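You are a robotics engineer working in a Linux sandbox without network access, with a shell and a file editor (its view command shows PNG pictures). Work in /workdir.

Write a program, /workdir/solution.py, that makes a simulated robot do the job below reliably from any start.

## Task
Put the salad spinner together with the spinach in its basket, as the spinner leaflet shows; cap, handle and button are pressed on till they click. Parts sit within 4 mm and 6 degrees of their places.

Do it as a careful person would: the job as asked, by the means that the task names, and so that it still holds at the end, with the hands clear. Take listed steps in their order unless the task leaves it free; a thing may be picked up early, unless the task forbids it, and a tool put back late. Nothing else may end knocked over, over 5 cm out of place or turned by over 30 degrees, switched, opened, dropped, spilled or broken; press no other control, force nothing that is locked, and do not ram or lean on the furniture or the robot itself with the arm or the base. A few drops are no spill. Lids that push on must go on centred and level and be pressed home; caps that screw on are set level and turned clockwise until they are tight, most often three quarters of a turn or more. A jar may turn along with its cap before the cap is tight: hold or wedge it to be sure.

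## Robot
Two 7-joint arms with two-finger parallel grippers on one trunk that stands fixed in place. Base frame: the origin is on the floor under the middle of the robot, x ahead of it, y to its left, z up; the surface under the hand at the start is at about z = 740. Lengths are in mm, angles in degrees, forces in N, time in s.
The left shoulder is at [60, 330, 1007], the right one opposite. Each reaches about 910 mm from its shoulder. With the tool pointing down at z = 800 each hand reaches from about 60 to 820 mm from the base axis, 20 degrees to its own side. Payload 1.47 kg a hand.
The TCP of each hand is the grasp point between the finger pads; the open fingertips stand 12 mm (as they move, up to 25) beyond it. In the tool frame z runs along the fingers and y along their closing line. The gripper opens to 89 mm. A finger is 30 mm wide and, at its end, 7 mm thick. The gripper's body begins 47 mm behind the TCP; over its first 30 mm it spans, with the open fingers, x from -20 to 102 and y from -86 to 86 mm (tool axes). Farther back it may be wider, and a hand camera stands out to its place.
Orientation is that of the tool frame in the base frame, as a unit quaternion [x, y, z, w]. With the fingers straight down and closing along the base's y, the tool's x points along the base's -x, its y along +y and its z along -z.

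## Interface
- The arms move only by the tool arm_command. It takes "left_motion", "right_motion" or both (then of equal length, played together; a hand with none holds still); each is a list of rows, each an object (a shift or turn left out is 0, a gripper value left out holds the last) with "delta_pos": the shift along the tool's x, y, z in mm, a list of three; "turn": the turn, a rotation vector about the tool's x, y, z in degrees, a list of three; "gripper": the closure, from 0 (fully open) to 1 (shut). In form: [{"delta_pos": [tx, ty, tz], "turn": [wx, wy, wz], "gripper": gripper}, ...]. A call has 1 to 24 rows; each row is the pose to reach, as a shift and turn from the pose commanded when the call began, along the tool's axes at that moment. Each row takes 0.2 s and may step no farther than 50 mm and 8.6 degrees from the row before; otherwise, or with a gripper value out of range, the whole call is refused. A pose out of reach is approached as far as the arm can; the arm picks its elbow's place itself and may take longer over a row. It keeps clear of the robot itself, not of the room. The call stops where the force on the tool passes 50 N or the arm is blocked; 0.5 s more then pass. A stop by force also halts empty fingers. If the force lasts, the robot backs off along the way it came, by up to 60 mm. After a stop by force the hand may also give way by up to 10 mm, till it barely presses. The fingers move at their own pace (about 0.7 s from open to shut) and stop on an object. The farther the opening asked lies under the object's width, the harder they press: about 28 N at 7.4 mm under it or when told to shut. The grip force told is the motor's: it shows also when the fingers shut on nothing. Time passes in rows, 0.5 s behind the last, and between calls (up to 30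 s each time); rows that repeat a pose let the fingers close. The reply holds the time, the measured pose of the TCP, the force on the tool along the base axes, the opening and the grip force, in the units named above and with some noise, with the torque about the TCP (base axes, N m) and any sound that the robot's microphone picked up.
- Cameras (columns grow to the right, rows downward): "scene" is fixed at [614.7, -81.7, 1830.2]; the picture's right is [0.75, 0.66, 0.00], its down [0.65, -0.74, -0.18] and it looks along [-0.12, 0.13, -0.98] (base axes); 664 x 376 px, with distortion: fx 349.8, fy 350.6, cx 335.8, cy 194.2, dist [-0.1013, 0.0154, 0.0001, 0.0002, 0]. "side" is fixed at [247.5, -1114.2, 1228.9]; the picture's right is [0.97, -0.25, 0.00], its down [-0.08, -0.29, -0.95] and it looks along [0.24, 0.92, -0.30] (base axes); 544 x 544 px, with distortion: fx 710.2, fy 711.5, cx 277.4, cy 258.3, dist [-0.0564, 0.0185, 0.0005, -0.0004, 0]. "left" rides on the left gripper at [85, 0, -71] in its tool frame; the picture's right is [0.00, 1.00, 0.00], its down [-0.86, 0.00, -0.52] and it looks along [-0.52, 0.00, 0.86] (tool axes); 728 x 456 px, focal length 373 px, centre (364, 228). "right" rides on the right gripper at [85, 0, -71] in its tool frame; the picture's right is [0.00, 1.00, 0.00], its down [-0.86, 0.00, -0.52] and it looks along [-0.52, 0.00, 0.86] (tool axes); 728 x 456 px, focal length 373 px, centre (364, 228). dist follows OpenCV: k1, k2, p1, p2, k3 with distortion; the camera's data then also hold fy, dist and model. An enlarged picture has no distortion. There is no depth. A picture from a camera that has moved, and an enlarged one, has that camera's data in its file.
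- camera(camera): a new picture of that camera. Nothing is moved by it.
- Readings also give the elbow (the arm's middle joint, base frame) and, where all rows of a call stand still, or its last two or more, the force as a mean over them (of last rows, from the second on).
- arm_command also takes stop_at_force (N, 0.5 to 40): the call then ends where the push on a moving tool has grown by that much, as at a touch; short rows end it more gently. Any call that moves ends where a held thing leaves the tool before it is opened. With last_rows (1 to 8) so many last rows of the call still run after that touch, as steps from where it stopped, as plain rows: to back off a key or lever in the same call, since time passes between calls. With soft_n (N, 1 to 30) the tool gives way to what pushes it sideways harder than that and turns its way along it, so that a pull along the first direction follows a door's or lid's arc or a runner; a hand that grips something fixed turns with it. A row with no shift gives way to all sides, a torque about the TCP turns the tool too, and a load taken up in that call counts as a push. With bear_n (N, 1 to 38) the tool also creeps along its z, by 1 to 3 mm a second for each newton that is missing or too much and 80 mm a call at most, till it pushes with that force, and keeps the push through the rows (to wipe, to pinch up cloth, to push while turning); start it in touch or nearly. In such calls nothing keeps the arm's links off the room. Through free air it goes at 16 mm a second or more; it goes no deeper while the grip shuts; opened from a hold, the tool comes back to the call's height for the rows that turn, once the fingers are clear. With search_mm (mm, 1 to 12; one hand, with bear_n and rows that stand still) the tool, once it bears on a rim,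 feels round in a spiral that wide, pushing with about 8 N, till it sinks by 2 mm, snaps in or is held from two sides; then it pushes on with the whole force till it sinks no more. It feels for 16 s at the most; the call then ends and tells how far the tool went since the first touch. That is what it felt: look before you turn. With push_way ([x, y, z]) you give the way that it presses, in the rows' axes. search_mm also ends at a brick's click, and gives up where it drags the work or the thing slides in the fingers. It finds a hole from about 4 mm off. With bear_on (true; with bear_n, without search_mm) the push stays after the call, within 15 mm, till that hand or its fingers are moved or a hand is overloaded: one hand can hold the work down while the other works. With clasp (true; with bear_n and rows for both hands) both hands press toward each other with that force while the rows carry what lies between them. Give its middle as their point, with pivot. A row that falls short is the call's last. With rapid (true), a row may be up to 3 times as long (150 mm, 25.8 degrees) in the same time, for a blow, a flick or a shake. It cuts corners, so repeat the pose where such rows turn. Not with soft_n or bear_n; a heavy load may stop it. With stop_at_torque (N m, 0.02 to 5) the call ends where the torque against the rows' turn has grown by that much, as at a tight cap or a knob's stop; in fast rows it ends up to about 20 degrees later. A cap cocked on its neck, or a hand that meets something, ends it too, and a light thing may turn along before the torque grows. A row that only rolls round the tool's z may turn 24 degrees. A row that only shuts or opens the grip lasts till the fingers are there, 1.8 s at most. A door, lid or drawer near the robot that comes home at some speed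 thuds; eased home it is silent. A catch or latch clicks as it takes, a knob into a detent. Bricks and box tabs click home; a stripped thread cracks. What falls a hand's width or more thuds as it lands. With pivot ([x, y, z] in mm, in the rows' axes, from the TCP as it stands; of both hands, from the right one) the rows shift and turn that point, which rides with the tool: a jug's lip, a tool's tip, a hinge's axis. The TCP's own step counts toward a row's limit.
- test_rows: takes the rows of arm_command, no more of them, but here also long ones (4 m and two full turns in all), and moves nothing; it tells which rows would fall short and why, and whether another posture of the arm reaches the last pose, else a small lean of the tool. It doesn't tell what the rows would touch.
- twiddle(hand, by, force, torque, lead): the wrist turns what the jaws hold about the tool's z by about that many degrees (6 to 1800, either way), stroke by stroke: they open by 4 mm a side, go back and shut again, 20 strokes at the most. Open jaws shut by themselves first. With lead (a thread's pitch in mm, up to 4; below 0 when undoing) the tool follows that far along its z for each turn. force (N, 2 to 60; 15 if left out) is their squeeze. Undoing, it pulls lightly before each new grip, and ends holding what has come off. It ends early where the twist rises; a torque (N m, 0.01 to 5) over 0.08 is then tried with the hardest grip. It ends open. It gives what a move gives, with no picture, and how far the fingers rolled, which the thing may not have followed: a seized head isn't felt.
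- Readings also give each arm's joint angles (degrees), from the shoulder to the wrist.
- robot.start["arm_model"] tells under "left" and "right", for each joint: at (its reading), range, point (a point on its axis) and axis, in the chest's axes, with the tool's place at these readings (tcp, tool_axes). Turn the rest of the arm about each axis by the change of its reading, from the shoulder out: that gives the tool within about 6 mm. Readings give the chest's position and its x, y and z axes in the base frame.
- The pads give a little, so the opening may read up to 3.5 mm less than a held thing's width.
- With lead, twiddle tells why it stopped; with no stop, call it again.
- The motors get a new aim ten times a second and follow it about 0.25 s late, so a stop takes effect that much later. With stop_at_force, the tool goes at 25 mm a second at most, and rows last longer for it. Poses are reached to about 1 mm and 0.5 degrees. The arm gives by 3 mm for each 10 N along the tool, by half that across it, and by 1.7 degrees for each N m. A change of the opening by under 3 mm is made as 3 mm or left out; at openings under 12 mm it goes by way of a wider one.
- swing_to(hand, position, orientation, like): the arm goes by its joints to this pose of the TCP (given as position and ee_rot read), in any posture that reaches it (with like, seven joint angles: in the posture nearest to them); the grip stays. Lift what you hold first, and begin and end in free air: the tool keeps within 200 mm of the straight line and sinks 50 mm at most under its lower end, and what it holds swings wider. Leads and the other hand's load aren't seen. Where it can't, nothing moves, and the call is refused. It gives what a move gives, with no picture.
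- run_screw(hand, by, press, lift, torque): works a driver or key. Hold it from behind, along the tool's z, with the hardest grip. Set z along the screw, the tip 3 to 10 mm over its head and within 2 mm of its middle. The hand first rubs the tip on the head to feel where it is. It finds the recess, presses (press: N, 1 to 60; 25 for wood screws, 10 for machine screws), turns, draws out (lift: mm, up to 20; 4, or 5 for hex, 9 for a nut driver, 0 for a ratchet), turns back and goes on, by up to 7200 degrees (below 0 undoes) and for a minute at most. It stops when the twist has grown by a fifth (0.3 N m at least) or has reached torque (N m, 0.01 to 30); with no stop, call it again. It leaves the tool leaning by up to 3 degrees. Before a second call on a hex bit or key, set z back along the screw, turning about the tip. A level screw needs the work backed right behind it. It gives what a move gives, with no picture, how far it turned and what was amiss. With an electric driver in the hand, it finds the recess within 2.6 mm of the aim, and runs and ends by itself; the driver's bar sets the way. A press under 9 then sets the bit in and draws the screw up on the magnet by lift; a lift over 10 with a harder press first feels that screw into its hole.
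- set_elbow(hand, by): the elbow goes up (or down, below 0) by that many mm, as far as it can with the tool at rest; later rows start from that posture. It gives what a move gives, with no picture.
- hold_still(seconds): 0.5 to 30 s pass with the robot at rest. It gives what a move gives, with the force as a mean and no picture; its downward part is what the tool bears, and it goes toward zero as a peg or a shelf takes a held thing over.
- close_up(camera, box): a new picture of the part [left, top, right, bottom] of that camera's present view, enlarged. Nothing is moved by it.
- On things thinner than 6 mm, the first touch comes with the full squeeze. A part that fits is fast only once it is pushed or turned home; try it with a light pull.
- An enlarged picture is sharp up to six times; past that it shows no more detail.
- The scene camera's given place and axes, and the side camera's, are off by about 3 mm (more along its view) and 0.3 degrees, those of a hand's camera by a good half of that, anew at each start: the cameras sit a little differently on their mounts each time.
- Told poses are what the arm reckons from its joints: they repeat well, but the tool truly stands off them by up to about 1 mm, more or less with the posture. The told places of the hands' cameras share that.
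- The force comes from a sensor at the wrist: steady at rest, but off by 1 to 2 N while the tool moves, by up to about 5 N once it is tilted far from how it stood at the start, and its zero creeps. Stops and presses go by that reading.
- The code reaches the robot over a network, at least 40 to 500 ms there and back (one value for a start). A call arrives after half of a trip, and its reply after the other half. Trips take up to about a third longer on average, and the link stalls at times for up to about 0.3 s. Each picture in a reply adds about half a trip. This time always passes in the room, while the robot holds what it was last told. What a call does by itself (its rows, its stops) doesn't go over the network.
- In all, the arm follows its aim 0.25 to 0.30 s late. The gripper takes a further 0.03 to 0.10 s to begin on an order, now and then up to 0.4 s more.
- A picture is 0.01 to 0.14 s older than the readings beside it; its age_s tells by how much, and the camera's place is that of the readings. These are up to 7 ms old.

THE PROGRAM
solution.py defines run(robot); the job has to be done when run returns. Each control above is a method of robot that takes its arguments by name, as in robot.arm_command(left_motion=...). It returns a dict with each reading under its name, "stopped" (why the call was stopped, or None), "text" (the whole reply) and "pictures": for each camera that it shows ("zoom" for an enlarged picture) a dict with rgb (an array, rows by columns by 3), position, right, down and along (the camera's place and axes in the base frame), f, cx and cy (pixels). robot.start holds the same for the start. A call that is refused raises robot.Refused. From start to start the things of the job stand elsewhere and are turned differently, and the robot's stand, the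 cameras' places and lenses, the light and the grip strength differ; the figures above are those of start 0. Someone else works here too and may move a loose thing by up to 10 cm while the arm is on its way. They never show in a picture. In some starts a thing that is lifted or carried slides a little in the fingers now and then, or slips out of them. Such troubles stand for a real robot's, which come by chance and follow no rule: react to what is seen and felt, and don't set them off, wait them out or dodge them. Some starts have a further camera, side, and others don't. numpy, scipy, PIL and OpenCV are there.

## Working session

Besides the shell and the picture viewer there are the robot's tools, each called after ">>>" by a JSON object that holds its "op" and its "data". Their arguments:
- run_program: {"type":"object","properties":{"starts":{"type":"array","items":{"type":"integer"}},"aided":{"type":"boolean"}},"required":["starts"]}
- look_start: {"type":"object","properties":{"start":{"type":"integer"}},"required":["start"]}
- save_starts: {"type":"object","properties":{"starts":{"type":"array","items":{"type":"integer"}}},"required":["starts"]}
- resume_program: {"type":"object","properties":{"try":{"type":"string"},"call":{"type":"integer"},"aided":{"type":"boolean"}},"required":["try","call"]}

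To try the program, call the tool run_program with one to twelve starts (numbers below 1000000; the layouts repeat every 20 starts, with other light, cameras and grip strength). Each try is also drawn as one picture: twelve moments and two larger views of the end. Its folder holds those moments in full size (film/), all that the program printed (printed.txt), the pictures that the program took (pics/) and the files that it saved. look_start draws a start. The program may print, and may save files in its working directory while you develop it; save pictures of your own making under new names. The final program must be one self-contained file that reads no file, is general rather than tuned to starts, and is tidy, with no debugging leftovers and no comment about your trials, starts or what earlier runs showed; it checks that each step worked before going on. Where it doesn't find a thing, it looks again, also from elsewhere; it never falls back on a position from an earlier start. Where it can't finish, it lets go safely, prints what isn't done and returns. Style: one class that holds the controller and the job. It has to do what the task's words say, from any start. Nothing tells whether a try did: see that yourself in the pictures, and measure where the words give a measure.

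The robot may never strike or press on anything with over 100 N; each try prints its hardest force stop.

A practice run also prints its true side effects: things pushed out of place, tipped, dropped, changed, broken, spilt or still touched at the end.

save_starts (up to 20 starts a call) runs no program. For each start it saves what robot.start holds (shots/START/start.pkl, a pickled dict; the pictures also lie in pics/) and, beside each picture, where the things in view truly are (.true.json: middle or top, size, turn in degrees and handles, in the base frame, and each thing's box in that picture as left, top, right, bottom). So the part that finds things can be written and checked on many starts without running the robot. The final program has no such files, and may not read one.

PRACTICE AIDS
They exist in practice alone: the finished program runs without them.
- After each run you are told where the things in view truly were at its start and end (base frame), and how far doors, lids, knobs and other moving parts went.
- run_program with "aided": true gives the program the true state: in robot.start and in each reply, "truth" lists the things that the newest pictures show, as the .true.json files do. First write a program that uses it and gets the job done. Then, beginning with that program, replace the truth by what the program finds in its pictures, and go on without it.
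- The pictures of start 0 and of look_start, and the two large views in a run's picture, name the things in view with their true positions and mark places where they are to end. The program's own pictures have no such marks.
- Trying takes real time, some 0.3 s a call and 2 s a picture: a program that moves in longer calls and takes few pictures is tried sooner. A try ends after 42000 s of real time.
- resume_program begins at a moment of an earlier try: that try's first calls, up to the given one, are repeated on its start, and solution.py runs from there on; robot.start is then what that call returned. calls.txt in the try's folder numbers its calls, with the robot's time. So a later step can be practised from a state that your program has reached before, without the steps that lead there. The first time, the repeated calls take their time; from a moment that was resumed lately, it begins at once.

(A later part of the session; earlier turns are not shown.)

```bash
cd /workdir; cat src/h_job.py
```

```text
# ------------------------------------------------------------------- the job

class SpinnerJob:
    """Finds the parts with the hand cameras and puts them together. Troubles are raised as RuntimeError."""

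    def __init__(self, robot):
        self.robot, self.state = robot, dict(robot.start)
        chest = frame(self.state['chest position'], np.transpose(self.state['chest axes']))
        self.shoulder = {hand: apply(chest, self.state['arm_model'][hand]['point'][1]) for hand in SIDE}
        self.lens = {hand: {} for hand in SIDE}
        self.bowl = Record(name='bowl', part=PARTS['bowl'], pose=None, taken=False, seated=True)
        self.steps = leaflet_steps()
        self.things = [self.bowl, *self.steps]
        self.named = {thing.name: thing for thing in self.things}
        self.ground, self.leaflet_foot = np.full(AREA, TRAY, np.float32), 0
        self.held, self.at_work, self.last_hand, self.shunned = None, None, 'left', []

    # ---- moving

    def tool(self, hand):
        return frame(self.state[hand + '_position'], Rotation.from_quat(self.state[hand + '_ee_rot']).as_matrix())

    def opening(self, hand):
        return self.state[hand + '_opening']

    def squeeze(self, hand):
        return self.state[hand + '_grip_force']

    def load(self, hand):
        return self.held.thing if self.held and self.held.hand == hand else None

    def command(self, hand, rows, **options):
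        """Play some rows. Returns why they were stopped, or None."""
        try:
            reply = self.robot.arm_command(**{hand + '_motion': rows}, **options)
        except self.robot.Refused as refusal:
            raise RuntimeError(f'a move was refused: {refusal}') from None
        self.state.update(reply)
        if self.at_work and re.search('heard:.*(snap|click)', reply['text']):
            self.at_work.clicked = True
        if self.load(hand):
            self.held.thing.pose = self.tool(hand) @ inverse(self.held.grip)
        return reply['stopped']

    def follow(self, hand, path, pace, **options):
        """Go through some poses at so many mm a row. Returns why the hand did not get to the last, or None."""
        while path:
            path = in_steps([self.tool(hand), *path], pace)
            shifts = [inverse(self.tool(hand)) @ pose for pose in path[:24]]
            rows = [{'delta_pos': shift[:3, 3].tolist(), 'turn': turn_of(shift).tolist()} for shift in shifts]
            stopped = self.command(hand, rows, **options)
            self.check_hold()
            if stopped and 'left the tool' not in stopped:
                return stopped
            if OUT_OF_REACH in self.state['text'] and max(gap(self.tool(hand), path[:24][-1])) > 2:
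                return OUT_OF_REACH
            path = path[1 + np.argmin([sum(gap(self.tool(hand), pose)) for pose in path]) if stopped else 24:]
        return None

    def move(self, hand, *path, pace=20):
        stopped = self.follow(hand, path, pace)
        if stopped:
            self.give_up(path[-1], f'the {hand} arm was stopped: {stopped}')

    def feel(self, hand, goal, pace=2.5, force=3):
        """Go gently towards a pose, till the hand touches something. Returns how far above it the hand is."""
        if self.follow(hand, [goal], pace, stop_at_force=force) == OUT_OF_REACH:
            self.give_up(goal, f'the {hand} arm cannot reach its goal')
        return self.tool(hand)[2, 3] - goal[2, 3]

    def give_up(self, goal, trouble):
        """Raise a trouble, and keep away from the pose at which it came."""
        self.shunned.append(goal)
        raise RuntimeError(trouble)

    def rise(self, hand, by):
        self.move(hand, shifted(self.tool(hand), by * Z), pace=10)

    def bear(self, hand, force, **options):
        """Push straight down with a force."""
        way = -self.tool(hand)[2, :3]
        self.command(hand, [{'delta_pos': [0, 0, 0]}] * 8, bear_n=force, push_way=way.tolist(), **options)

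    def set_fingers(self, hand, opening):
        if abs(opening - self.opening(hand)) > 1.5:
            self.command(hand, [{'gripper': float(np.clip(1 - opening / WIDEST, 0, 1))}])

    def relief(self, but=None):
        """A map of the heights of all that is known to be on the table."""
        heights = self.ground.copy()
        for thing in self.things:
            if thing.pose is not None and thing is not but:
                points = apply(thing.pose, thing.part.cloud)
                np.maximum.at(heights, cells(points), points[:, 2])
        return heights

    def overhead(self, hand, poses):
        """These poses, raised as far as the hand and its load need to pass over everything."""
        load, points = self.load(hand), hand_points(self.opening(hand))
        if load:
            points, floor = np.vstack([points, apply(inverse(self.held.grip), load.part.cloud[::7])]), TRAY + 5
        elif self.bowl.pose is None:
            floor = TABLE + 200
        else:
            floor = max(thing.pose[2, 3] + thing.part.height for thing in self.things if thing.seated)
        heights = np.maximum(widened(self.relief(but=load), 15), floor) + 18
        return [shifted(pose, max(0, sunk(heights, apply(pose, points))) * Z) for pose in poses]

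    def crossing(self, hand, goal):
        """Poses from the hand's to a goal, with the wrist turning the way round that its last joint allows."""
        start, shoulder = self.tool(hand), self.shoulder[hand]
        joint = -SIDE[hand] * self.state[hand + '_joint angles'][6]
        skew = wrap(joint - wrist_roll(shoulder, start))
        last = np.clip(wrap(wrist_roll(shoulder, goal) + skew), -172, 172)
        poses = [(start + share * (goal - start), joint + share * (last - joint)) for share in np.linspace(0, 1, 25)]
        return [rolled(shoulder, pose[:3, 3], unit(pose[:3, 2]), roll - skew) for pose, roll in poses]

    def travel(self, hand, goal, opening=None):
        """Rise above everything, cross over, and come down gently on a pose."""
        self.unwind(hand, 95)
        if not (self.cross(hand, goal) or self.cross(hand, goal)):
            self.unwind(hand, 0)
            if not self.cross(hand, goal):
                self.give_up(goal, f'the {hand} arm cannot reach its goal')
        if opening is not None:
            self.set_fingers(hand, opening)
        if self.tool(hand)[2, 3] > goal[2, 3] + 3 and self.feel(hand, goal, pace=5, force=6) > 4:
            self.give_up(goal, f'something is in the way of the {hand} hand')

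    def cross(self, hand, goal):
        """Cross over to a pose, with a load as low as may be. Returns whether the hand is then above that pose."""
        path, pace = self.crossing(hand, goal), 35
        if self.load(hand):
            low = [shifted(pose, min(0, path[0][2, 3] - pose[2, 3]) * Z) for pose in path[:-1]]
            path, pace = ramped(self.overhead(hand, [*low, goal])), 25
        else:
            path = self.overhead(hand, path)
        if path[0][2, 3] > self.tool(hand)[2, 3] + 3:
            self.follow(hand, path[:1], 20)
        if self.tool(hand)[2, 3] > path[0][2, 3] - 12 and self.follow(hand, path[1:], pace) not in (None, OUT_OF_REACH):
            raise RuntimeError(f'the {hand} arm has met something')
        distance, angle = gap(self.tool(hand), path[-1])
        return distance < 8 and angle < 4

    def unwind(self, hand, limit):
        """Swing an arm back to its plain posture if its upper arm is twisted by more than a limit, or if its
        wrist is bent the wrong way; the swing then begins with the fingers pointing forward."""
        joints, wrist = self.state[hand + '_joint angles'], np.array([400, 260 * SIDE[hand], TABLE + 320 + WRIST])
        if abs(joints[2]) < limit and joints[5] > 0:
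            return
        rest, ready = (rolled(self.shoulder[hand], wrist + WRIST * way, way, 0)
                       for way in (-Z, -Z if joints[5] > 0 else turn(-50 * Y) @ -Z))
        if self.cross(hand, ready) or self.cross(hand, ready) or self.tool(hand)[2, 3] > TABLE + 200:
            quaternion = Rotation.from_matrix(rest[:3, :3]).as_quat()
            try:
                self.state.update(self.robot.swing_to(hand=hand, position=rest[:3, 3].tolist(),
                                                      orientation=quaternion.tolist(), like=PLAIN_POSTURE))
            except self.robot.Refused:
                print(f'The {hand} arm keeps its posture.')

    def effort(self, hand, pose):
        """How awkward a pose is, counting against it that it has failed before."""
        failed = sum(distance < 150 and angle < 20 for distance, angle in (gap(pose, bad) for bad in self.shunned))
        return strain(self.shoulder[hand], pose) + 8 * failed

    def detour(self, hand, pose):
        """The cost of going to a pose: its effort, that of leaving it upwards, and the turn of the wrist."""
        shoulder = self.shoulder[hand]
        roll = wrist_roll(shoulder, pose) - wrist_roll(shoulder, self.tool(hand))
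        return self.effort(hand, pose) + strain(shoulder, shifted(pose, 35 * Z)) + abs(roll) / 90

    def look_at(self, hand, place, distance, slant=0):
        """Bring a hand's camera over a place, nearer than asked if the arm is too short."""
        options = [(40 * (1 - share), looking(place, share * distance, yaw, slant))
                   for share in (1, 0.85) for yaw in range(0, 360, 30)]
        self.travel(hand, min(options, key=lambda option: option[0] + self.detour(hand, option[1]))[1], WIDEST)

    def post(self, hand):
        """Where an idle hand waits, with its camera on the spinner."""
        return looking(self.bowl.pose[:3, 3] + 70 * Z, 450, -90 * SIDE[hand], 55)

    def hand_for(self, place):
        """The hand on the side of a place; the other one is sent to its post."""
        aside = place[1] - self.bowl.pose[1, 3]
        hand = self.last_hand if abs(aside) < 90 else 'left' if aside > 0 else 'right'
        self.park(OTHER[hand])
        return hand

    def park(self, hand):
        if gap(self.tool(hand), self.post(hand))[0] > 25:
            self.travel(hand, self.post(hand), WIDEST)

    # ---- seeing

    def photo(self, hand):
        picture = self.robot.camera(camera=hand)['pictures'][hand]
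        return make_view(picture, self.tool(hand), self.opening(hand), **self.lens[hand])

    def zoom(self, hand, place, radius):
        """An enlarged view of what lies within a radius of a place."""
        local = apply(inverse(self.tool(hand) @ LENS), place)
        scale = FOCAL / max(local[2], 30)
        half = PICTURE / 2 * np.clip(2 * radius * scale / PICTURE[1], 1 / 6, 1)
        middle = np.clip(scale * local[:2] + PICTURE / 2, half, PICTURE - half)
        box = np.round([*(middle - half), *(middle + half)]).astype(int).tolist()
        picture = self.robot.close_up(camera=hand, box=box)['pictures']['zoom']
        return make_view(picture, self.tool(hand), self.opening(hand), **self.lens[hand])

    def covering(self, thing):
        """The shapes and poses of what may hide a thing on the spinner."""
        return [(other.part.shape, other.pose) for other in self.things
                if other is not thing and other.name != 'spinach' and self.over_spinner(other)]

    def survey(self):
        """Look down on the table with both hands: fix the cameras, and find the bowl, the parts and the leaflet."""
        views = {}
        for hand in SIDE:
            self.travel(hand, looking(np.array([520, 260 * SIDE[hand], TRAY]), 430, 180, 0), WIDEST)
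            picture = self.robot.camera(camera=hand)['pictures'][hand]
            raw = make_view(picture, self.tool(hand), self.opening(hand))
            self.lens[hand] = {'mount': camera_mount(raw), 'balance': colour_balance(raw)}
            views[hand] = make_view(picture, self.tool(hand), self.opening(hand), **self.lens[hand])
        if not self.search(self.bowl, views, np.array([520, 0, TABLE]), 330):
            raise RuntimeError('the bowl is not to be seen')
        self.bowl.pose = upright([*self.bowl.pose[:2, 3], TABLE], LID_YAW)
        self.fence()
        for thing in self.steps:
            self.search(thing, views, np.array([520, 0, TRAY]), 650)
        self.fence()

    def fence(self):
        """Keep out of the leaflet's slope, which begins behind the bowl and behind all parts seen so far."""
        self.leaflet_foot = max(self.leaflet_foot, self.bowl.pose[0, 3] + 155, *(
            middle_of(thing)[0] + thing.part.radius + 15 * (not thing.taken) for thing in self.steps
            if thing.pose is not None and abs(thing.pose[1, 3] - self.bowl.pose[1, 3]) < 290))
        x, y = np.indices(AREA) * CELL
        behind = np.abs(y - AREA[1] * CELL / 2 - self.bowl.pose[1, 3]) < 285
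        self.ground = np.float32(np.clip(TABLE + 1.4 * (x - self.leaflet_foot) * behind, TRAY, TABLE + 275))

    def search(self, thing, views, centre, reach):
        """Look for a thing in wide views, and make sure of each likely spot in an enlarged one."""
        found = [(score, place, hand) for hand, view in views.items()
                 for score, place in spots(view, thing.part, centre, reach, most=7)
                 if score > 0.22 and self.room_for(thing, place, view.origin)]
        found.sort(key=lambda spot: -spot[0])
        return any(self.identify(hand, thing, place) for _, place, hand in found[:4])

    def room_for(self, thing, place, eye):
        """Whether a place is not on the leaflet, nor seen through the spinner, nor that of another thing."""
        sight = place + (eye - place) * np.arange(0, 100, 20)[:, None] / (eye - place)[2]
        if self.bowl.pose is not None and np.hypot(*(sight - self.bowl.pose[:3, 3]).T[:2]).min() < 84:
            return False
        return self.ground[cells(place)] < TRAY + (120 if thing.taken else 40) and all(
            np.linalg.norm((middle_of(other) - place)[:2]) > min(other.part.radius, thing.part.radius)
            for other in self.things if other is not thing and other.pose is not None)

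    def identify(self, hand, thing, place):
        """Measure a thing that may rest at a place. Returns whether it is there."""
        part = thing.part
        view = self.zoom(hand, place + part.height / 2 * Z, part.radius + 25)
        score, place = max(spots(view, part, place, 10, most=1), default=(0, place), key=lambda spot: spot[0])
        if thing.name == 'spinach':
            return score > 0.5 and self.accept(thing, view, upright(place))
        pose, score = pose_near(view, part, place, self.covering(thing), thing.taken or thing.name == 'handle')
        return score > (0.4 if thing.name == 'gear' else 0.52) and self.accept(thing, view, pose)

    def accept(self, thing, view, pose):
        """Note a thing's pose if a view has its colour there. Returns whether it has."""
        if not coloured(view, thing.part, pose):
            return False
        thing.pose = right_way_up(view, pose) if thing.name == 'cap' and thing.taken else pose
        return True

    def search_spinner(self, hand, thing):
< truncated lines 277-427 >
...           if apply(rest @ grip, points)[:, 2].min() > 1:
                    options.append((cost + abs(pitch) / 15 + letting_go(thing.part, lean(rest)), width, grip, rest))
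        heights = widened(self.relief(but=thing), thing.part.radius + 11)
        homes = [other.home for other in self.steps if other.seated and other.part.radius > 25
                 and heights[cells(other.home)] < RIM and (other.home[1] - self.bowl.pose[1, 3]) * SIDE[hand] > 0]
        for cost, width, grip, rest in sorted(options, key=lambda option: option[0])[:60] if homes else ():
            rest = min((upright(home, yaw) @ rest for home in homes for yaw in range(0, 360, 30)),
                       key=lambda pose: rate(width)(pose @ grip) + apart(pose, thing.pose) / 100)
            if max(cost, rate(width)(rest @ grip)) < 100:
                return Record(hand=hand, thing=thing, width=width, grip=grip, rest=rest, tries=0)
        self.last_hand = OTHER[hand]
        raise RuntimeError(f'there is no way to take the {thing.name}')

    # ---- handling

    def check_hold(self):
        """Raise if the part that should be in the fingers is not."""
        if self.held and (self.squeeze(self.held.hand) < 0.6 or self.opening(self.held.hand) < 1.5):
            thing, self.held = self.held.thing, None
            raise RuntimeError(f'the {thing.name} has slipped out of the fingers')

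    def grasp(self, hold):
        """Close the fingers on a part, on spinach only till it is felt. Returns whether the hold is as it should be."""
        if hold.thing.name != 'spinach':
            self.set_fingers(hold.hand, 0)
            return -4 < self.opening(hold.hand) - hold.width < 2.5 if hold.tries else self.opening(hold.hand) > 9
        for opening, enough in ((43.3, 2.5), (40, 2.5), (36.7, 1.2), (33.5, 1.2)):
            self.command(hold.hand, [{'gripper': 1 - opening / WIDEST}] * 3)
            if self.squeeze(hold.hand) > enough:
                return True
        return False

    def hover(self, hand, thing):
        """Plan a hold, bring the open fingers just above the part, and measure it from there. Returns the hold."""
        for turn_known in (lean(thing.pose) < 30, True, True):
            hold = self.plan(hand, thing)
            goal, heights = thing.pose @ hold.grip, apply(thing.pose, thing.part.cloud)[:, 2]
            tips, foot = apply(goal, fingertip(hold.width) * Z), np.array([*middle_of(thing)[:2], heights.min()])
            self.travel(hand, shifted(goal, (heights.max() + 15 - tips[2]) * Z), hold.width + 9)
            if not (self.inspect(hand, thing, turn_known=turn_known) or thing.taken and self.identify(hand, thing, foot)):
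                break
            if gap(goal, thing.pose @ hold.grip)[1] < 12:
                return hold
        raise RuntimeError(f'the {thing.name} is no longer where it was')

    def take(self, hand, thing):
        hold = self.hover(hand, thing)
        goal = thing.pose @ hold.grip
        self.move(hand, shifted(goal, (self.tool(hand)[2, 3] - goal[2, 3] - 4) * Z), pace=4)
        if self.feel(hand, goal) > max(3, RIM + 1 - apply(goal, fingertip(hold.width) * Z)[2]):
            self.give_up(goal, f'the fingers cannot get down to the {thing.name}')
        if self.state['stopped']:
            self.rise(hand, 1.2)
        if not self.grasp(hold):
            self.set_fingers(hand, max(hold.width, self.opening(hand)) + 9)
            raise RuntimeError(f'the fingers do not close well on the {thing.name}')
        if not thing.taken:
            thing.home = np.array([*thing.pose[:2, 3], TRAY])
        hold.grip, thing.taken, thing.clicked = inverse(thing.pose) @ self.tool(hand), True, False
        self.held, self.last_hand = hold, hand
        self.rise(hand, 20)

    def measure_hold(self):
        """See how the part sits in the fingers. Returns by how many mm or degrees it has slid or tilted."""
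        hand, thing, before = self.held.hand, self.held.thing, self.held.thing.pose
        if thing.name == 'spinach':
            return 0
        part, axes = thing.part, self.tool(hand)[:3, :3]
        view = self.zoom(hand, middle_of(thing), part.radius + part.height / 3 + 12)
        spin = 4 * (thing.name != 'disc')
        pose, score = measure(view, part, [thing.pose], lattice(np.zeros(3), 4, 0.8, axes.T[:2]),
                              [2, 1, 1, 1, 2, spin], axes=axes, turn_known=thing.name != 'gear')
        if score < 0.55:
            pivot = frame(apply(thing.pose, [thing.at, 0, thing.middle]))
            turns = [*lattice(np.zeros(3), 9, 3, axes.T[:3 if spin else 2]), *lattice(np.zeros(3), 24, 3, axes.T[1:2])]
            guesses = [pivot @ frame(axes=turn(vector)) @ inverse(pivot) @ thing.pose for vector in turns]
            other, better = measure(view, part, guesses, lattice(np.zeros(3), 13, 1, axes.T[::2]),
                                    [2, 1, 2, 2, 3, spin], axes=axes)
            if better > score + 0.05:
                pose, score = other, better
        if score > 0.3:
            thing.pose, self.held.grip = pose, inverse(pose) @ self.tool(hand)
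        return max(apart(before, thing.pose), lean(inverse(before) @ thing.pose))

    def placing(self):
        hand, thing = self.held.hand, self.held.thing
        rate, now = self.rater(hand, thing, thing.width), self.tool(hand)
        return min(self.placings(thing, self.held.grip), key=lambda put: rate(put) + gap(now, put)[1] / 60)

    def sight_seat(self, hand, thing):
        """Measure a seat with the camera of the hand that holds its part. Returns whether it is seen."""
        base, mark = self.named[thing.base], thing.mark
        view = self.zoom(hand, apply(base.pose, mark.cloud.mean(0)), 48)
        pose, score = measure(view, mark, [base.pose], lattice(np.zeros(3), 6, 0.75),
                              [2, 2, 0.4, 0, 0, 5 * bool(mark.period)], self.covering(base), turn_known=False)
        if score > 0.35:
            base.pose = level(pose, base.pose[2, 3], bearing(base.pose[:3, 0]), mark.period)
        return score > 0.35

    def put(self):
        hand, thing = self.held.hand, self.held.thing
        self.held.tries -= 1
        for _ in range(4):
            put = self.placing()
            if thing.mark:
                ahead = put[:3, 0] * [1, 1, 0] * (lean(put) > 130)
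                self.travel(hand, shifted(put, 40 * Z - ahead * (50 - (self.seat_of(thing) - put)[:3, 3] @ ahead)))
            else:
                self.travel(hand, self.overhead(hand, [put])[0])
            if self.measure_hold() > 3:
                continue
            if thing.mark and self.sight_seat(hand, thing) or not self.watch_spinner(OTHER[hand]):
                break
        else:
            raise RuntimeError(f'the {thing.name} and its seat do not stay where they are')
        put = min(self.placings(thing, self.held.grip), key=lambda pose: gap(pose, put)[1])
        height = self.tool(hand)[2, 3] - put[2, 3]
        self.move(hand, shifted(put, (height - 3) * Z), pace=12)
        self.move(hand, shifted(put, (height - 8) * Z), pace=3)
        if height > 45 and self.feel(hand, shifted(put, 28 * Z), pace=5, force=5) > 4:
            raise RuntimeError(f'something is in the way of the {thing.name}')
        self.insert(hand, thing, put)
        self.let_go()

    def insert(self, hand, thing, put):
        """Lower a held part onto its seat; if it catches, let it slide in, then feel for the way in."""
        if thing.name == 'spinach':
            short, allowed = self.feel(hand, put, pace=2), 20
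        else:
            short, allowed = self.feel(hand, shifted(put, -6 * Z), pace=2) - 6, 3.5
            for enough, options in ((2.5, {'soft_n': 1}), (allowed, {'search_mm': 4}))[:2 - self.held.tries]:
                if short > enough:
                    self.bear(hand, 7, **options)
                    self.bear(hand, 1, soft_n=1)
                    self.check_hold()
                    short = self.tool(hand)[2, 3] - put[2, 3]
        if short > allowed:
            self.rise(hand, 25)
            raise RuntimeError(f'the {thing.name} does not go onto its seat')

    def let_go(self):
        hold, self.held = self.held, None
        self.set_fingers(hold.hand, hold.width + (6 if hold.thing.name == 'spinach' else 9))
        self.rise(hold.hand, 30)

    def set_down(self):
        """Set the held part down where it is to rest or, if the hand cannot get there, right below the hand."""
        hand, goal = self.held.hand, self.held.rest @ self.held.grip
        self.held.tries -= 1
        if self.held.tries > -3:
            self.travel(hand, shifted(goal, 20 * Z))
        else:
            goal = frame([*self.tool(hand)[:2, 3], TRAY], self.tool(hand)[:3, :3])
        self.feel(hand, shifted(goal, -10 * Z))
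        self.let_go()

    def confirm(self, hand, thing):
        """See whether a part sits on its seat, and count it to the spinner if it does. Returns whether it is seen."""
        if thing.name == 'spinach':
            return self.count_spinach(hand, thing)
        seat, part = self.seat_of(thing), thing.part
        thing.pose, thing.seated, last = seat, False, thing.pose
        self.look_at(hand, middle_of(thing), 190 + 1.3 * part.radius, slant=15)
        if not self.inspect(hand, thing, tilt=2, turn_known=False):
            thing.pose = last
            return False
        proud = thing.pose[2, 3] - seat[2, 3] + part.radius * np.radians(lean(thing.pose))
        twist = abs(wrap(bearing(thing.pose[:3, 0]) - bearing(seat[:3, 0]))) * (thing.name == 'wheel')
        if apart(thing.pose, seat) < 7 and proud < 4.2 and twist < 4:
            thing.pose = level(thing.pose, seat[2, 3], bearing(seat[:3, 0]), part.period)
            if not thing.mark:
                self.move_spinner(shifted(self.bowl.pose, (thing.pose - self.bowl.pose)[:3, 3] * [1, 1, 0]))
            thing.seated = True
        return True

    def count_spinach(self, hand, thing):
        """See whether one more bunch is in the basket, and choose a free seat for the next."""
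        basket, bunches = self.named['basket'].pose, [other for other in self.steps if other.name == 'spinach']
        self.look_at(hand, basket[:3, 3], 300)
        bearings = spinach_bearings(self.zoom(hand, basket[:3, 3], 65), basket)
        thing.seated = len(bearings) > sum(bunch.seated for bunch in bunches)
        free = max(range(0, 360, 5), key=lambda angle: min([120, *np.abs(wrap(np.subtract(bearings, angle)))]))
        for bunch in bunches:
            if bunch.seated and bearings:
                bunch.pose = upright(basket[:3, 3] + 33 * heading(bearings.pop(0)) + 3 * Z)
            else:
                bunch.seat = 31.5 * heading(free - bearing(basket[:3, 0])) + 8 * Z
        return thing.seated

    def gauge_base(self, thing):
        """Measure the part that is to carry a thing, with the hand that is going to bring it."""
        base, before = self.named[thing.base], self.named[thing.base].pose
        hand = self.hand_for(middle_of(thing) if thing.pose is not None else before[:3, 3])
        self.look_at(hand, middle_of(base), 190 + 1.5 * base.part.radius, slant=10)
        if self.inspect(hand, base, turn_known=False):
            base.pose = level(base.pose, before[2, 3], bearing(before[:3, 0]), base.part.period)
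        else:
            self.watch_spinner(OTHER[hand])

    def fetch(self, thing):
        """Find a part and take it, unless it turns out to be on its seat."""
        fallen = thing.taken and apart(thing.pose, self.bowl.pose) < 130
        hand = fallen and self.hand_for(self.bowl.pose[:3, 3])
        if not (fallen and (self.confirm(hand, thing) or self.search_spinner(hand, thing))):
            if thing.name not in ('spinach', 'gear'):
                self.gauge_base(thing)
            hand = self.find(thing)
        if not thing.seated:
            self.take(hand, thing)

    def assemble(self, thing):
        """Bring a part onto its seat, from wherever it is now."""
        self.at_work = thing
        if self.held and self.held.tries <= 0:
            self.set_down()
        if not self.held:
            self.fetch(thing)
        if self.held:
            if not self.held.tries:
                raise RuntimeError(f'the {thing.name} must first be set down in a better pose')
            self.put()
            self.confirm(self.last_hand, thing)
        if not thing.seated:
            raise RuntimeError(f'the {thing.name} is not seen on its seat')
        if thing.click and not thing.clicked:
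            self.press(thing)

    def press(self, thing):
        """Press a part down with the shut fingers, harder and harder, till it clicks."""
        place = apply(thing.pose, thing.part.height * Z) + fingertip(0) * Z
        hand, goal = min(((hand, frame(place, pointing(yaw))) for hand in SIDE for yaw in range(0, 360, 30)),
                         key=lambda choice: self.detour(*choice) + 4 * (choice[0] != self.last_hand))
        self.park(OTHER[hand])
        self.travel(hand, shifted(goal, 20 * Z), 0)
        self.move(hand, shifted(goal, 12 * Z), pace=3)
        if not 2 < self.feel(hand, shifted(goal, -6 * Z), pace=2) < 10:
            raise RuntimeError(f'the {thing.name} is not felt where it was seen')
        forces = []
        for force in (4, 8, 14, 20, 26, 32, 38):
            if not thing.clicked:
                self.bear(hand, force, soft_n=1)
                forces.append(force)
        for force in (*forces[-2::-1], 1):
            self.bear(hand, force, soft_n=1)
        self.rise(hand, 25)
        if not thing.clicked:
            raise RuntimeError(f'the {thing.name} does not click')

    # ---- the whole job

    def persist(self, action, *arguments):
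        """Do something, and try again when there is trouble."""
        for tries_left in range(11, -1, -1):
            try:
                return action(*arguments)
            except RuntimeError as trouble:
                if not tries_left:
                    raise
                print(f'Trying again: {trouble}.')

    def withdraw(self):
        """Put back what is still held, and take the hands clear."""
        if self.held:
            self.set_down()
        if self.bowl.pose is not None:
            for hand in SIDE:
                self.park(hand)

    def run(self):
        try:
            self.persist(self.survey)
            for thing in self.steps:
                self.persist(self.assemble, thing)
            print('The salad spinner is together.')
        except RuntimeError as trouble:
            missing = [thing.name for thing in self.steps if not thing.seated or thing.click and not thing.clicked]
            print(f'Stopped because {trouble}. Not yet in place:', ', '.join(missing))
        try:
            self.persist(self.withdraw)
        except RuntimeError as trouble:
            print(f'The hands may not be clear: {trouble}.')


def run(robot):
    SpinnerJob(robot).run()
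```

```bash
cd /workdir; sed -n 275,430p src/h_job.py
```

```text
    def search_spinner(self, hand, thing):
        """Look for a part that has fallen onto the spinner. Returns whether it is there."""
        if thing.name == 'spinach':
            return False
        deck, wheel = [*self.bowl.pose[:2, 3], min(self.seat_of(thing)[2, 3], TABLE + 99)], self.named['wheel']
        for slant in (18, -8):
            self.look_at(hand, deck, 330, slant)
            view = self.photo(hand)
            found = [place for score, place in spots(view, thing.part, deck, 80, most=4)
                     if score > 0.15 and apart(frame(place), self.bowl.pose) < 90]
            for place in found[:2]:
                raised = place + (view.origin - place) * wheel.part.hull[0, 1] / (view.origin - place)[2]
                on_wheel = wheel.seated and apart(frame(raised), wheel.pose) < wheel.part.radius
                if self.identify(hand, thing, raised if on_wheel else place):
                    return True
        return False

    def inspect(self, hand, thing, reach=7, tilt=0.5, turn_known=True):
        """Measure a thing near where it is thought to be. Returns whether it is there."""
        part = thing.part
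        view = self.zoom(hand, middle_of(thing), part.radius + part.height / 3 + reach + 5)
        if thing.name == 'spinach':
            return any(score > 0.4 and np.linalg.norm(place - thing.pose[:3, 3]) < reach
                       for score, place in spots(view, part, thing.pose[:3, 3], reach + 4, most=1))
        tilt = max(tilt, 2 * (lean(thing.pose) > 2))
        pose, score = measure(view, part, [thing.pose], lattice(np.zeros(3), reach, 1),
                              [2, 2, 1 + tilt, tilt, tilt, 5 * bool(part.period or lean(thing.pose) > 5)],
                              self.covering(thing), turn_known=turn_known)
        return score > 0.4 and self.accept(thing, view, pose)

    def over_spinner(self, thing):
        return thing.pose is not None and self.bowl.pose is not None and apart(thing.pose, self.bowl.pose) < 120 and (
            thing.seated or middle_of(thing)[2] > TABLE + 60 or apart(thing.pose, self.bowl.pose) < 60)

    def find(self, thing):
        """Look for a loose part where it was last, then all over the table. Returns the hand that is to take it."""
        x, y = self.bowl.pose[:2, 3]
        places = [np.array([x + dx, y + side * dy, TRAY]) for dx, dy in ((-30, 270), (90, 430), (-130, 120), (110, 130))
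                  for side in (1, -1)]
        if thing.pose is not None:
            last = np.array([*middle_of(thing)[:2], TRAY])
            places = [last, *sorted(places, key=lambda place: np.linalg.norm(place - last))]
        for place in places:
            hand = self.hand_for(place)
            self.unwind(hand, 35)
            self.look_at(hand, place, 400)
            view = self.photo(hand)
            if self.search(thing, {hand: view}, place, 40) or self.search(thing, {hand: view}, place, 330):
                self.review(thing, hand, view)
                self.fence()
                return self.hand_for(middle_of(thing))
        raise RuntimeError(f'the {thing.name} is not to be seen')

    def review(self, thing, hand, view):
        """Follow up those of a thing's neighbours that are no longer where they were."""
        for other in self.steps:
            if other is not thing and not other.seated and other.pose is not None and apart(other.pose, thing.pose) < 220:
                place = np.array([*middle_of(other)[:2], TRAY])
                if max((score for score, _ in spots(view, other.part, place, 5, most=1)), default=1) < 0.2:
                    self.search(other, {hand: view}, place, 120)

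    def watch_spinner(self, hand):
        """See from a hand's post whether the spinner has been moved, and follow it. Returns whether it has."""
        self.park(hand)
        pose = self.bowl_near(hand, self.bowl.pose)
        if pose is None:
            pose = self.bowl_near(hand, best_shift(self.photo(hand), BOWL_FROM_ASIDE.shape, [self.bowl.pose],
                                                   lattice(np.zeros(3), 130, 2.5), self.covering(self.bowl), blur=1.5))
        if pose is None:
            raise RuntimeError('the spinner is not to be seen')
        if apart(pose, self.bowl.pose) < 4:
            return False
        before, top = self.bowl.pose, self.named['lid' if self.named['lid'].seated else 'disc']
        self.move_spinner(upright([*pose[:2, 3], TABLE], bearing(pose[:3, 0])))
        if top.seated:
            view = self.zoom(hand, middle_of(top), top.part.radius + 20)
            pose, score = measure(view, top.part, [top.pose], lattice(np.zeros(3), 8, 1), [2, 2, 1, 0, 0, 5],
                                  self.covering(top), turn_known=False)
            if score > 0.4:
                pose = level(pose, top.pose[2, 3], bearing(top.pose[:3, 0]), top.part.period)
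                self.move_spinner(pose @ inverse(top.pose) @ self.bowl.pose)
        return apart(before, self.bowl.pose) > 4

    def bowl_near(self, hand, guess):
        view = self.zoom(hand, guess[:3, 3] + 45 * Z, 110)
        pose, score = measure(view, BOWL_FROM_ASIDE, [guess], lattice(np.zeros(3), 10, 1), [3, 3, 0.5, 0, 0, 0],
                              self.covering(self.bowl))
        return pose if score > 0.36 else None

    def move_spinner(self, pose):
        """Note that the bowl has a new pose, and all that sits in it too."""
        change = pose @ inverse(self.bowl.pose)
        for thing in self.things:
            if thing.seated:
                thing.pose = change @ thing.pose

    # ---- planning

    def seat_of(self, thing):
        return self.named[thing.base].pose @ frame(thing.seat)

    def crowding(self, but, opening):
        """A function that rates how close a hand at a pose comes to the things on the table."""
        heights, points = self.relief(but), hand_points(opening)
        layers = [(widened(heights, margin), cost) for margin, cost in ((0, 100), (2, 8), (6, 3), (12, 1))]
        return lambda pose: sum(cost for layer, cost in layers if sunk(layer, apply(pose, points)) > 0.5)

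    def placings(self, thing, grip):
        """The tool poses that put a part, held in some way, on its seat."""
        if thing.name == 'spinach':
            grip = frame(Z * (thing.middle + apply(inverse(grip), thing.middle * Z)[2]), pointing(0))
        return [pose @ grip for pose in spun(self.seat_of(thing), range(0, 360, thing.part.period or 15))]

    def rater(self, hand, thing, width):
        """A function that gives the cost of working at a tool pose with a part that is held where it is so wide."""
        crowding, other_hand, known = self.crowding(thing, width + 9), self.post(OTHER[hand]), {}

        def rate(pose):
            key = (np.round(pose, 2) + 0.0).tobytes()
            if key not in known:
                high = posture(self.shoulder[hand], np.array([*pose[:2, 3], TABLE + 180]), pose[:3, 2])[0]
                elbow_room = gap(pose @ frame(-WRIST * Z), other_hand)[0]
                cost = self.effort(hand, pose) + 100 * (high > 646) + np.interp(elbow_room, [110, 130, 180], [100, 4, 0])
                known[key] = cost + (crowding(pose) if cost < 100 else 0)
            return known[key]
        return rate

    def plan(self, hand, thing):
        """The best way to hold a part, for taking it as it lies and for putting it on its seat."""
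        rate, options = self.rater(hand, thing, thing.width), []
        for pitch, grip in grips(thing):
            take = thing.pose @ grip
            slant = 180 - lean(take)
            if slant < 50 and rate(take) < 100:
                roll = wrist_roll(self.shoulder[hand], take)
                cost = min(rate(put) + abs(wrist_roll(self.shoulder[hand], put) - roll) / 180
                           for put in self.placings(thing, grip))
                options.append((cost + rate(take) + slant / 3 + 8 * abs(take[2, 1]) + 3 * (pitch < -45), grip))
        cost, grip = min(options, key=lambda option: option[0], default=(100, None))
        if cost < 100:
            return Record(hand=hand, thing=thing, width=thing.width, grip=grip, rest=thing.pose, tries=2)
        return self.plan_righting(hand, thing)

    def plan_righting(self, hand, thing):
        """How to take a small part that lies badly, and how to set it down in the open: upright, or else lying."""
        rate, options = cache(lambda width: self.rater(hand, thing, width)), []
        for cost, width, take in loose_grips(thing) if thing.part.radius < 35 else ():
            cost += rate(width)(take) + (180 - lean(take)) / 15
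            grip, points = inverse(thing.pose) @ take, hand_points(width + 9)
            for pitch in range(-24, 67, 6) if cost < 100 else ():
                rest = resting(thing.part, np.zeros(3), pointing(0, pitch) @ grip[:3, :3].T)
                if apply(rest @ grip, points)[:, 2].min() > 1:
                    options.append((cost + abs(pitch) / 15 + letting_go(thing.part, lean(rest)), width, grip, rest))
        heights = widened(self.relief(but=thing), thing.part.radius + 11)
        homes = [other.home for other in self.steps if other.seated and other.part.radius > 25
```

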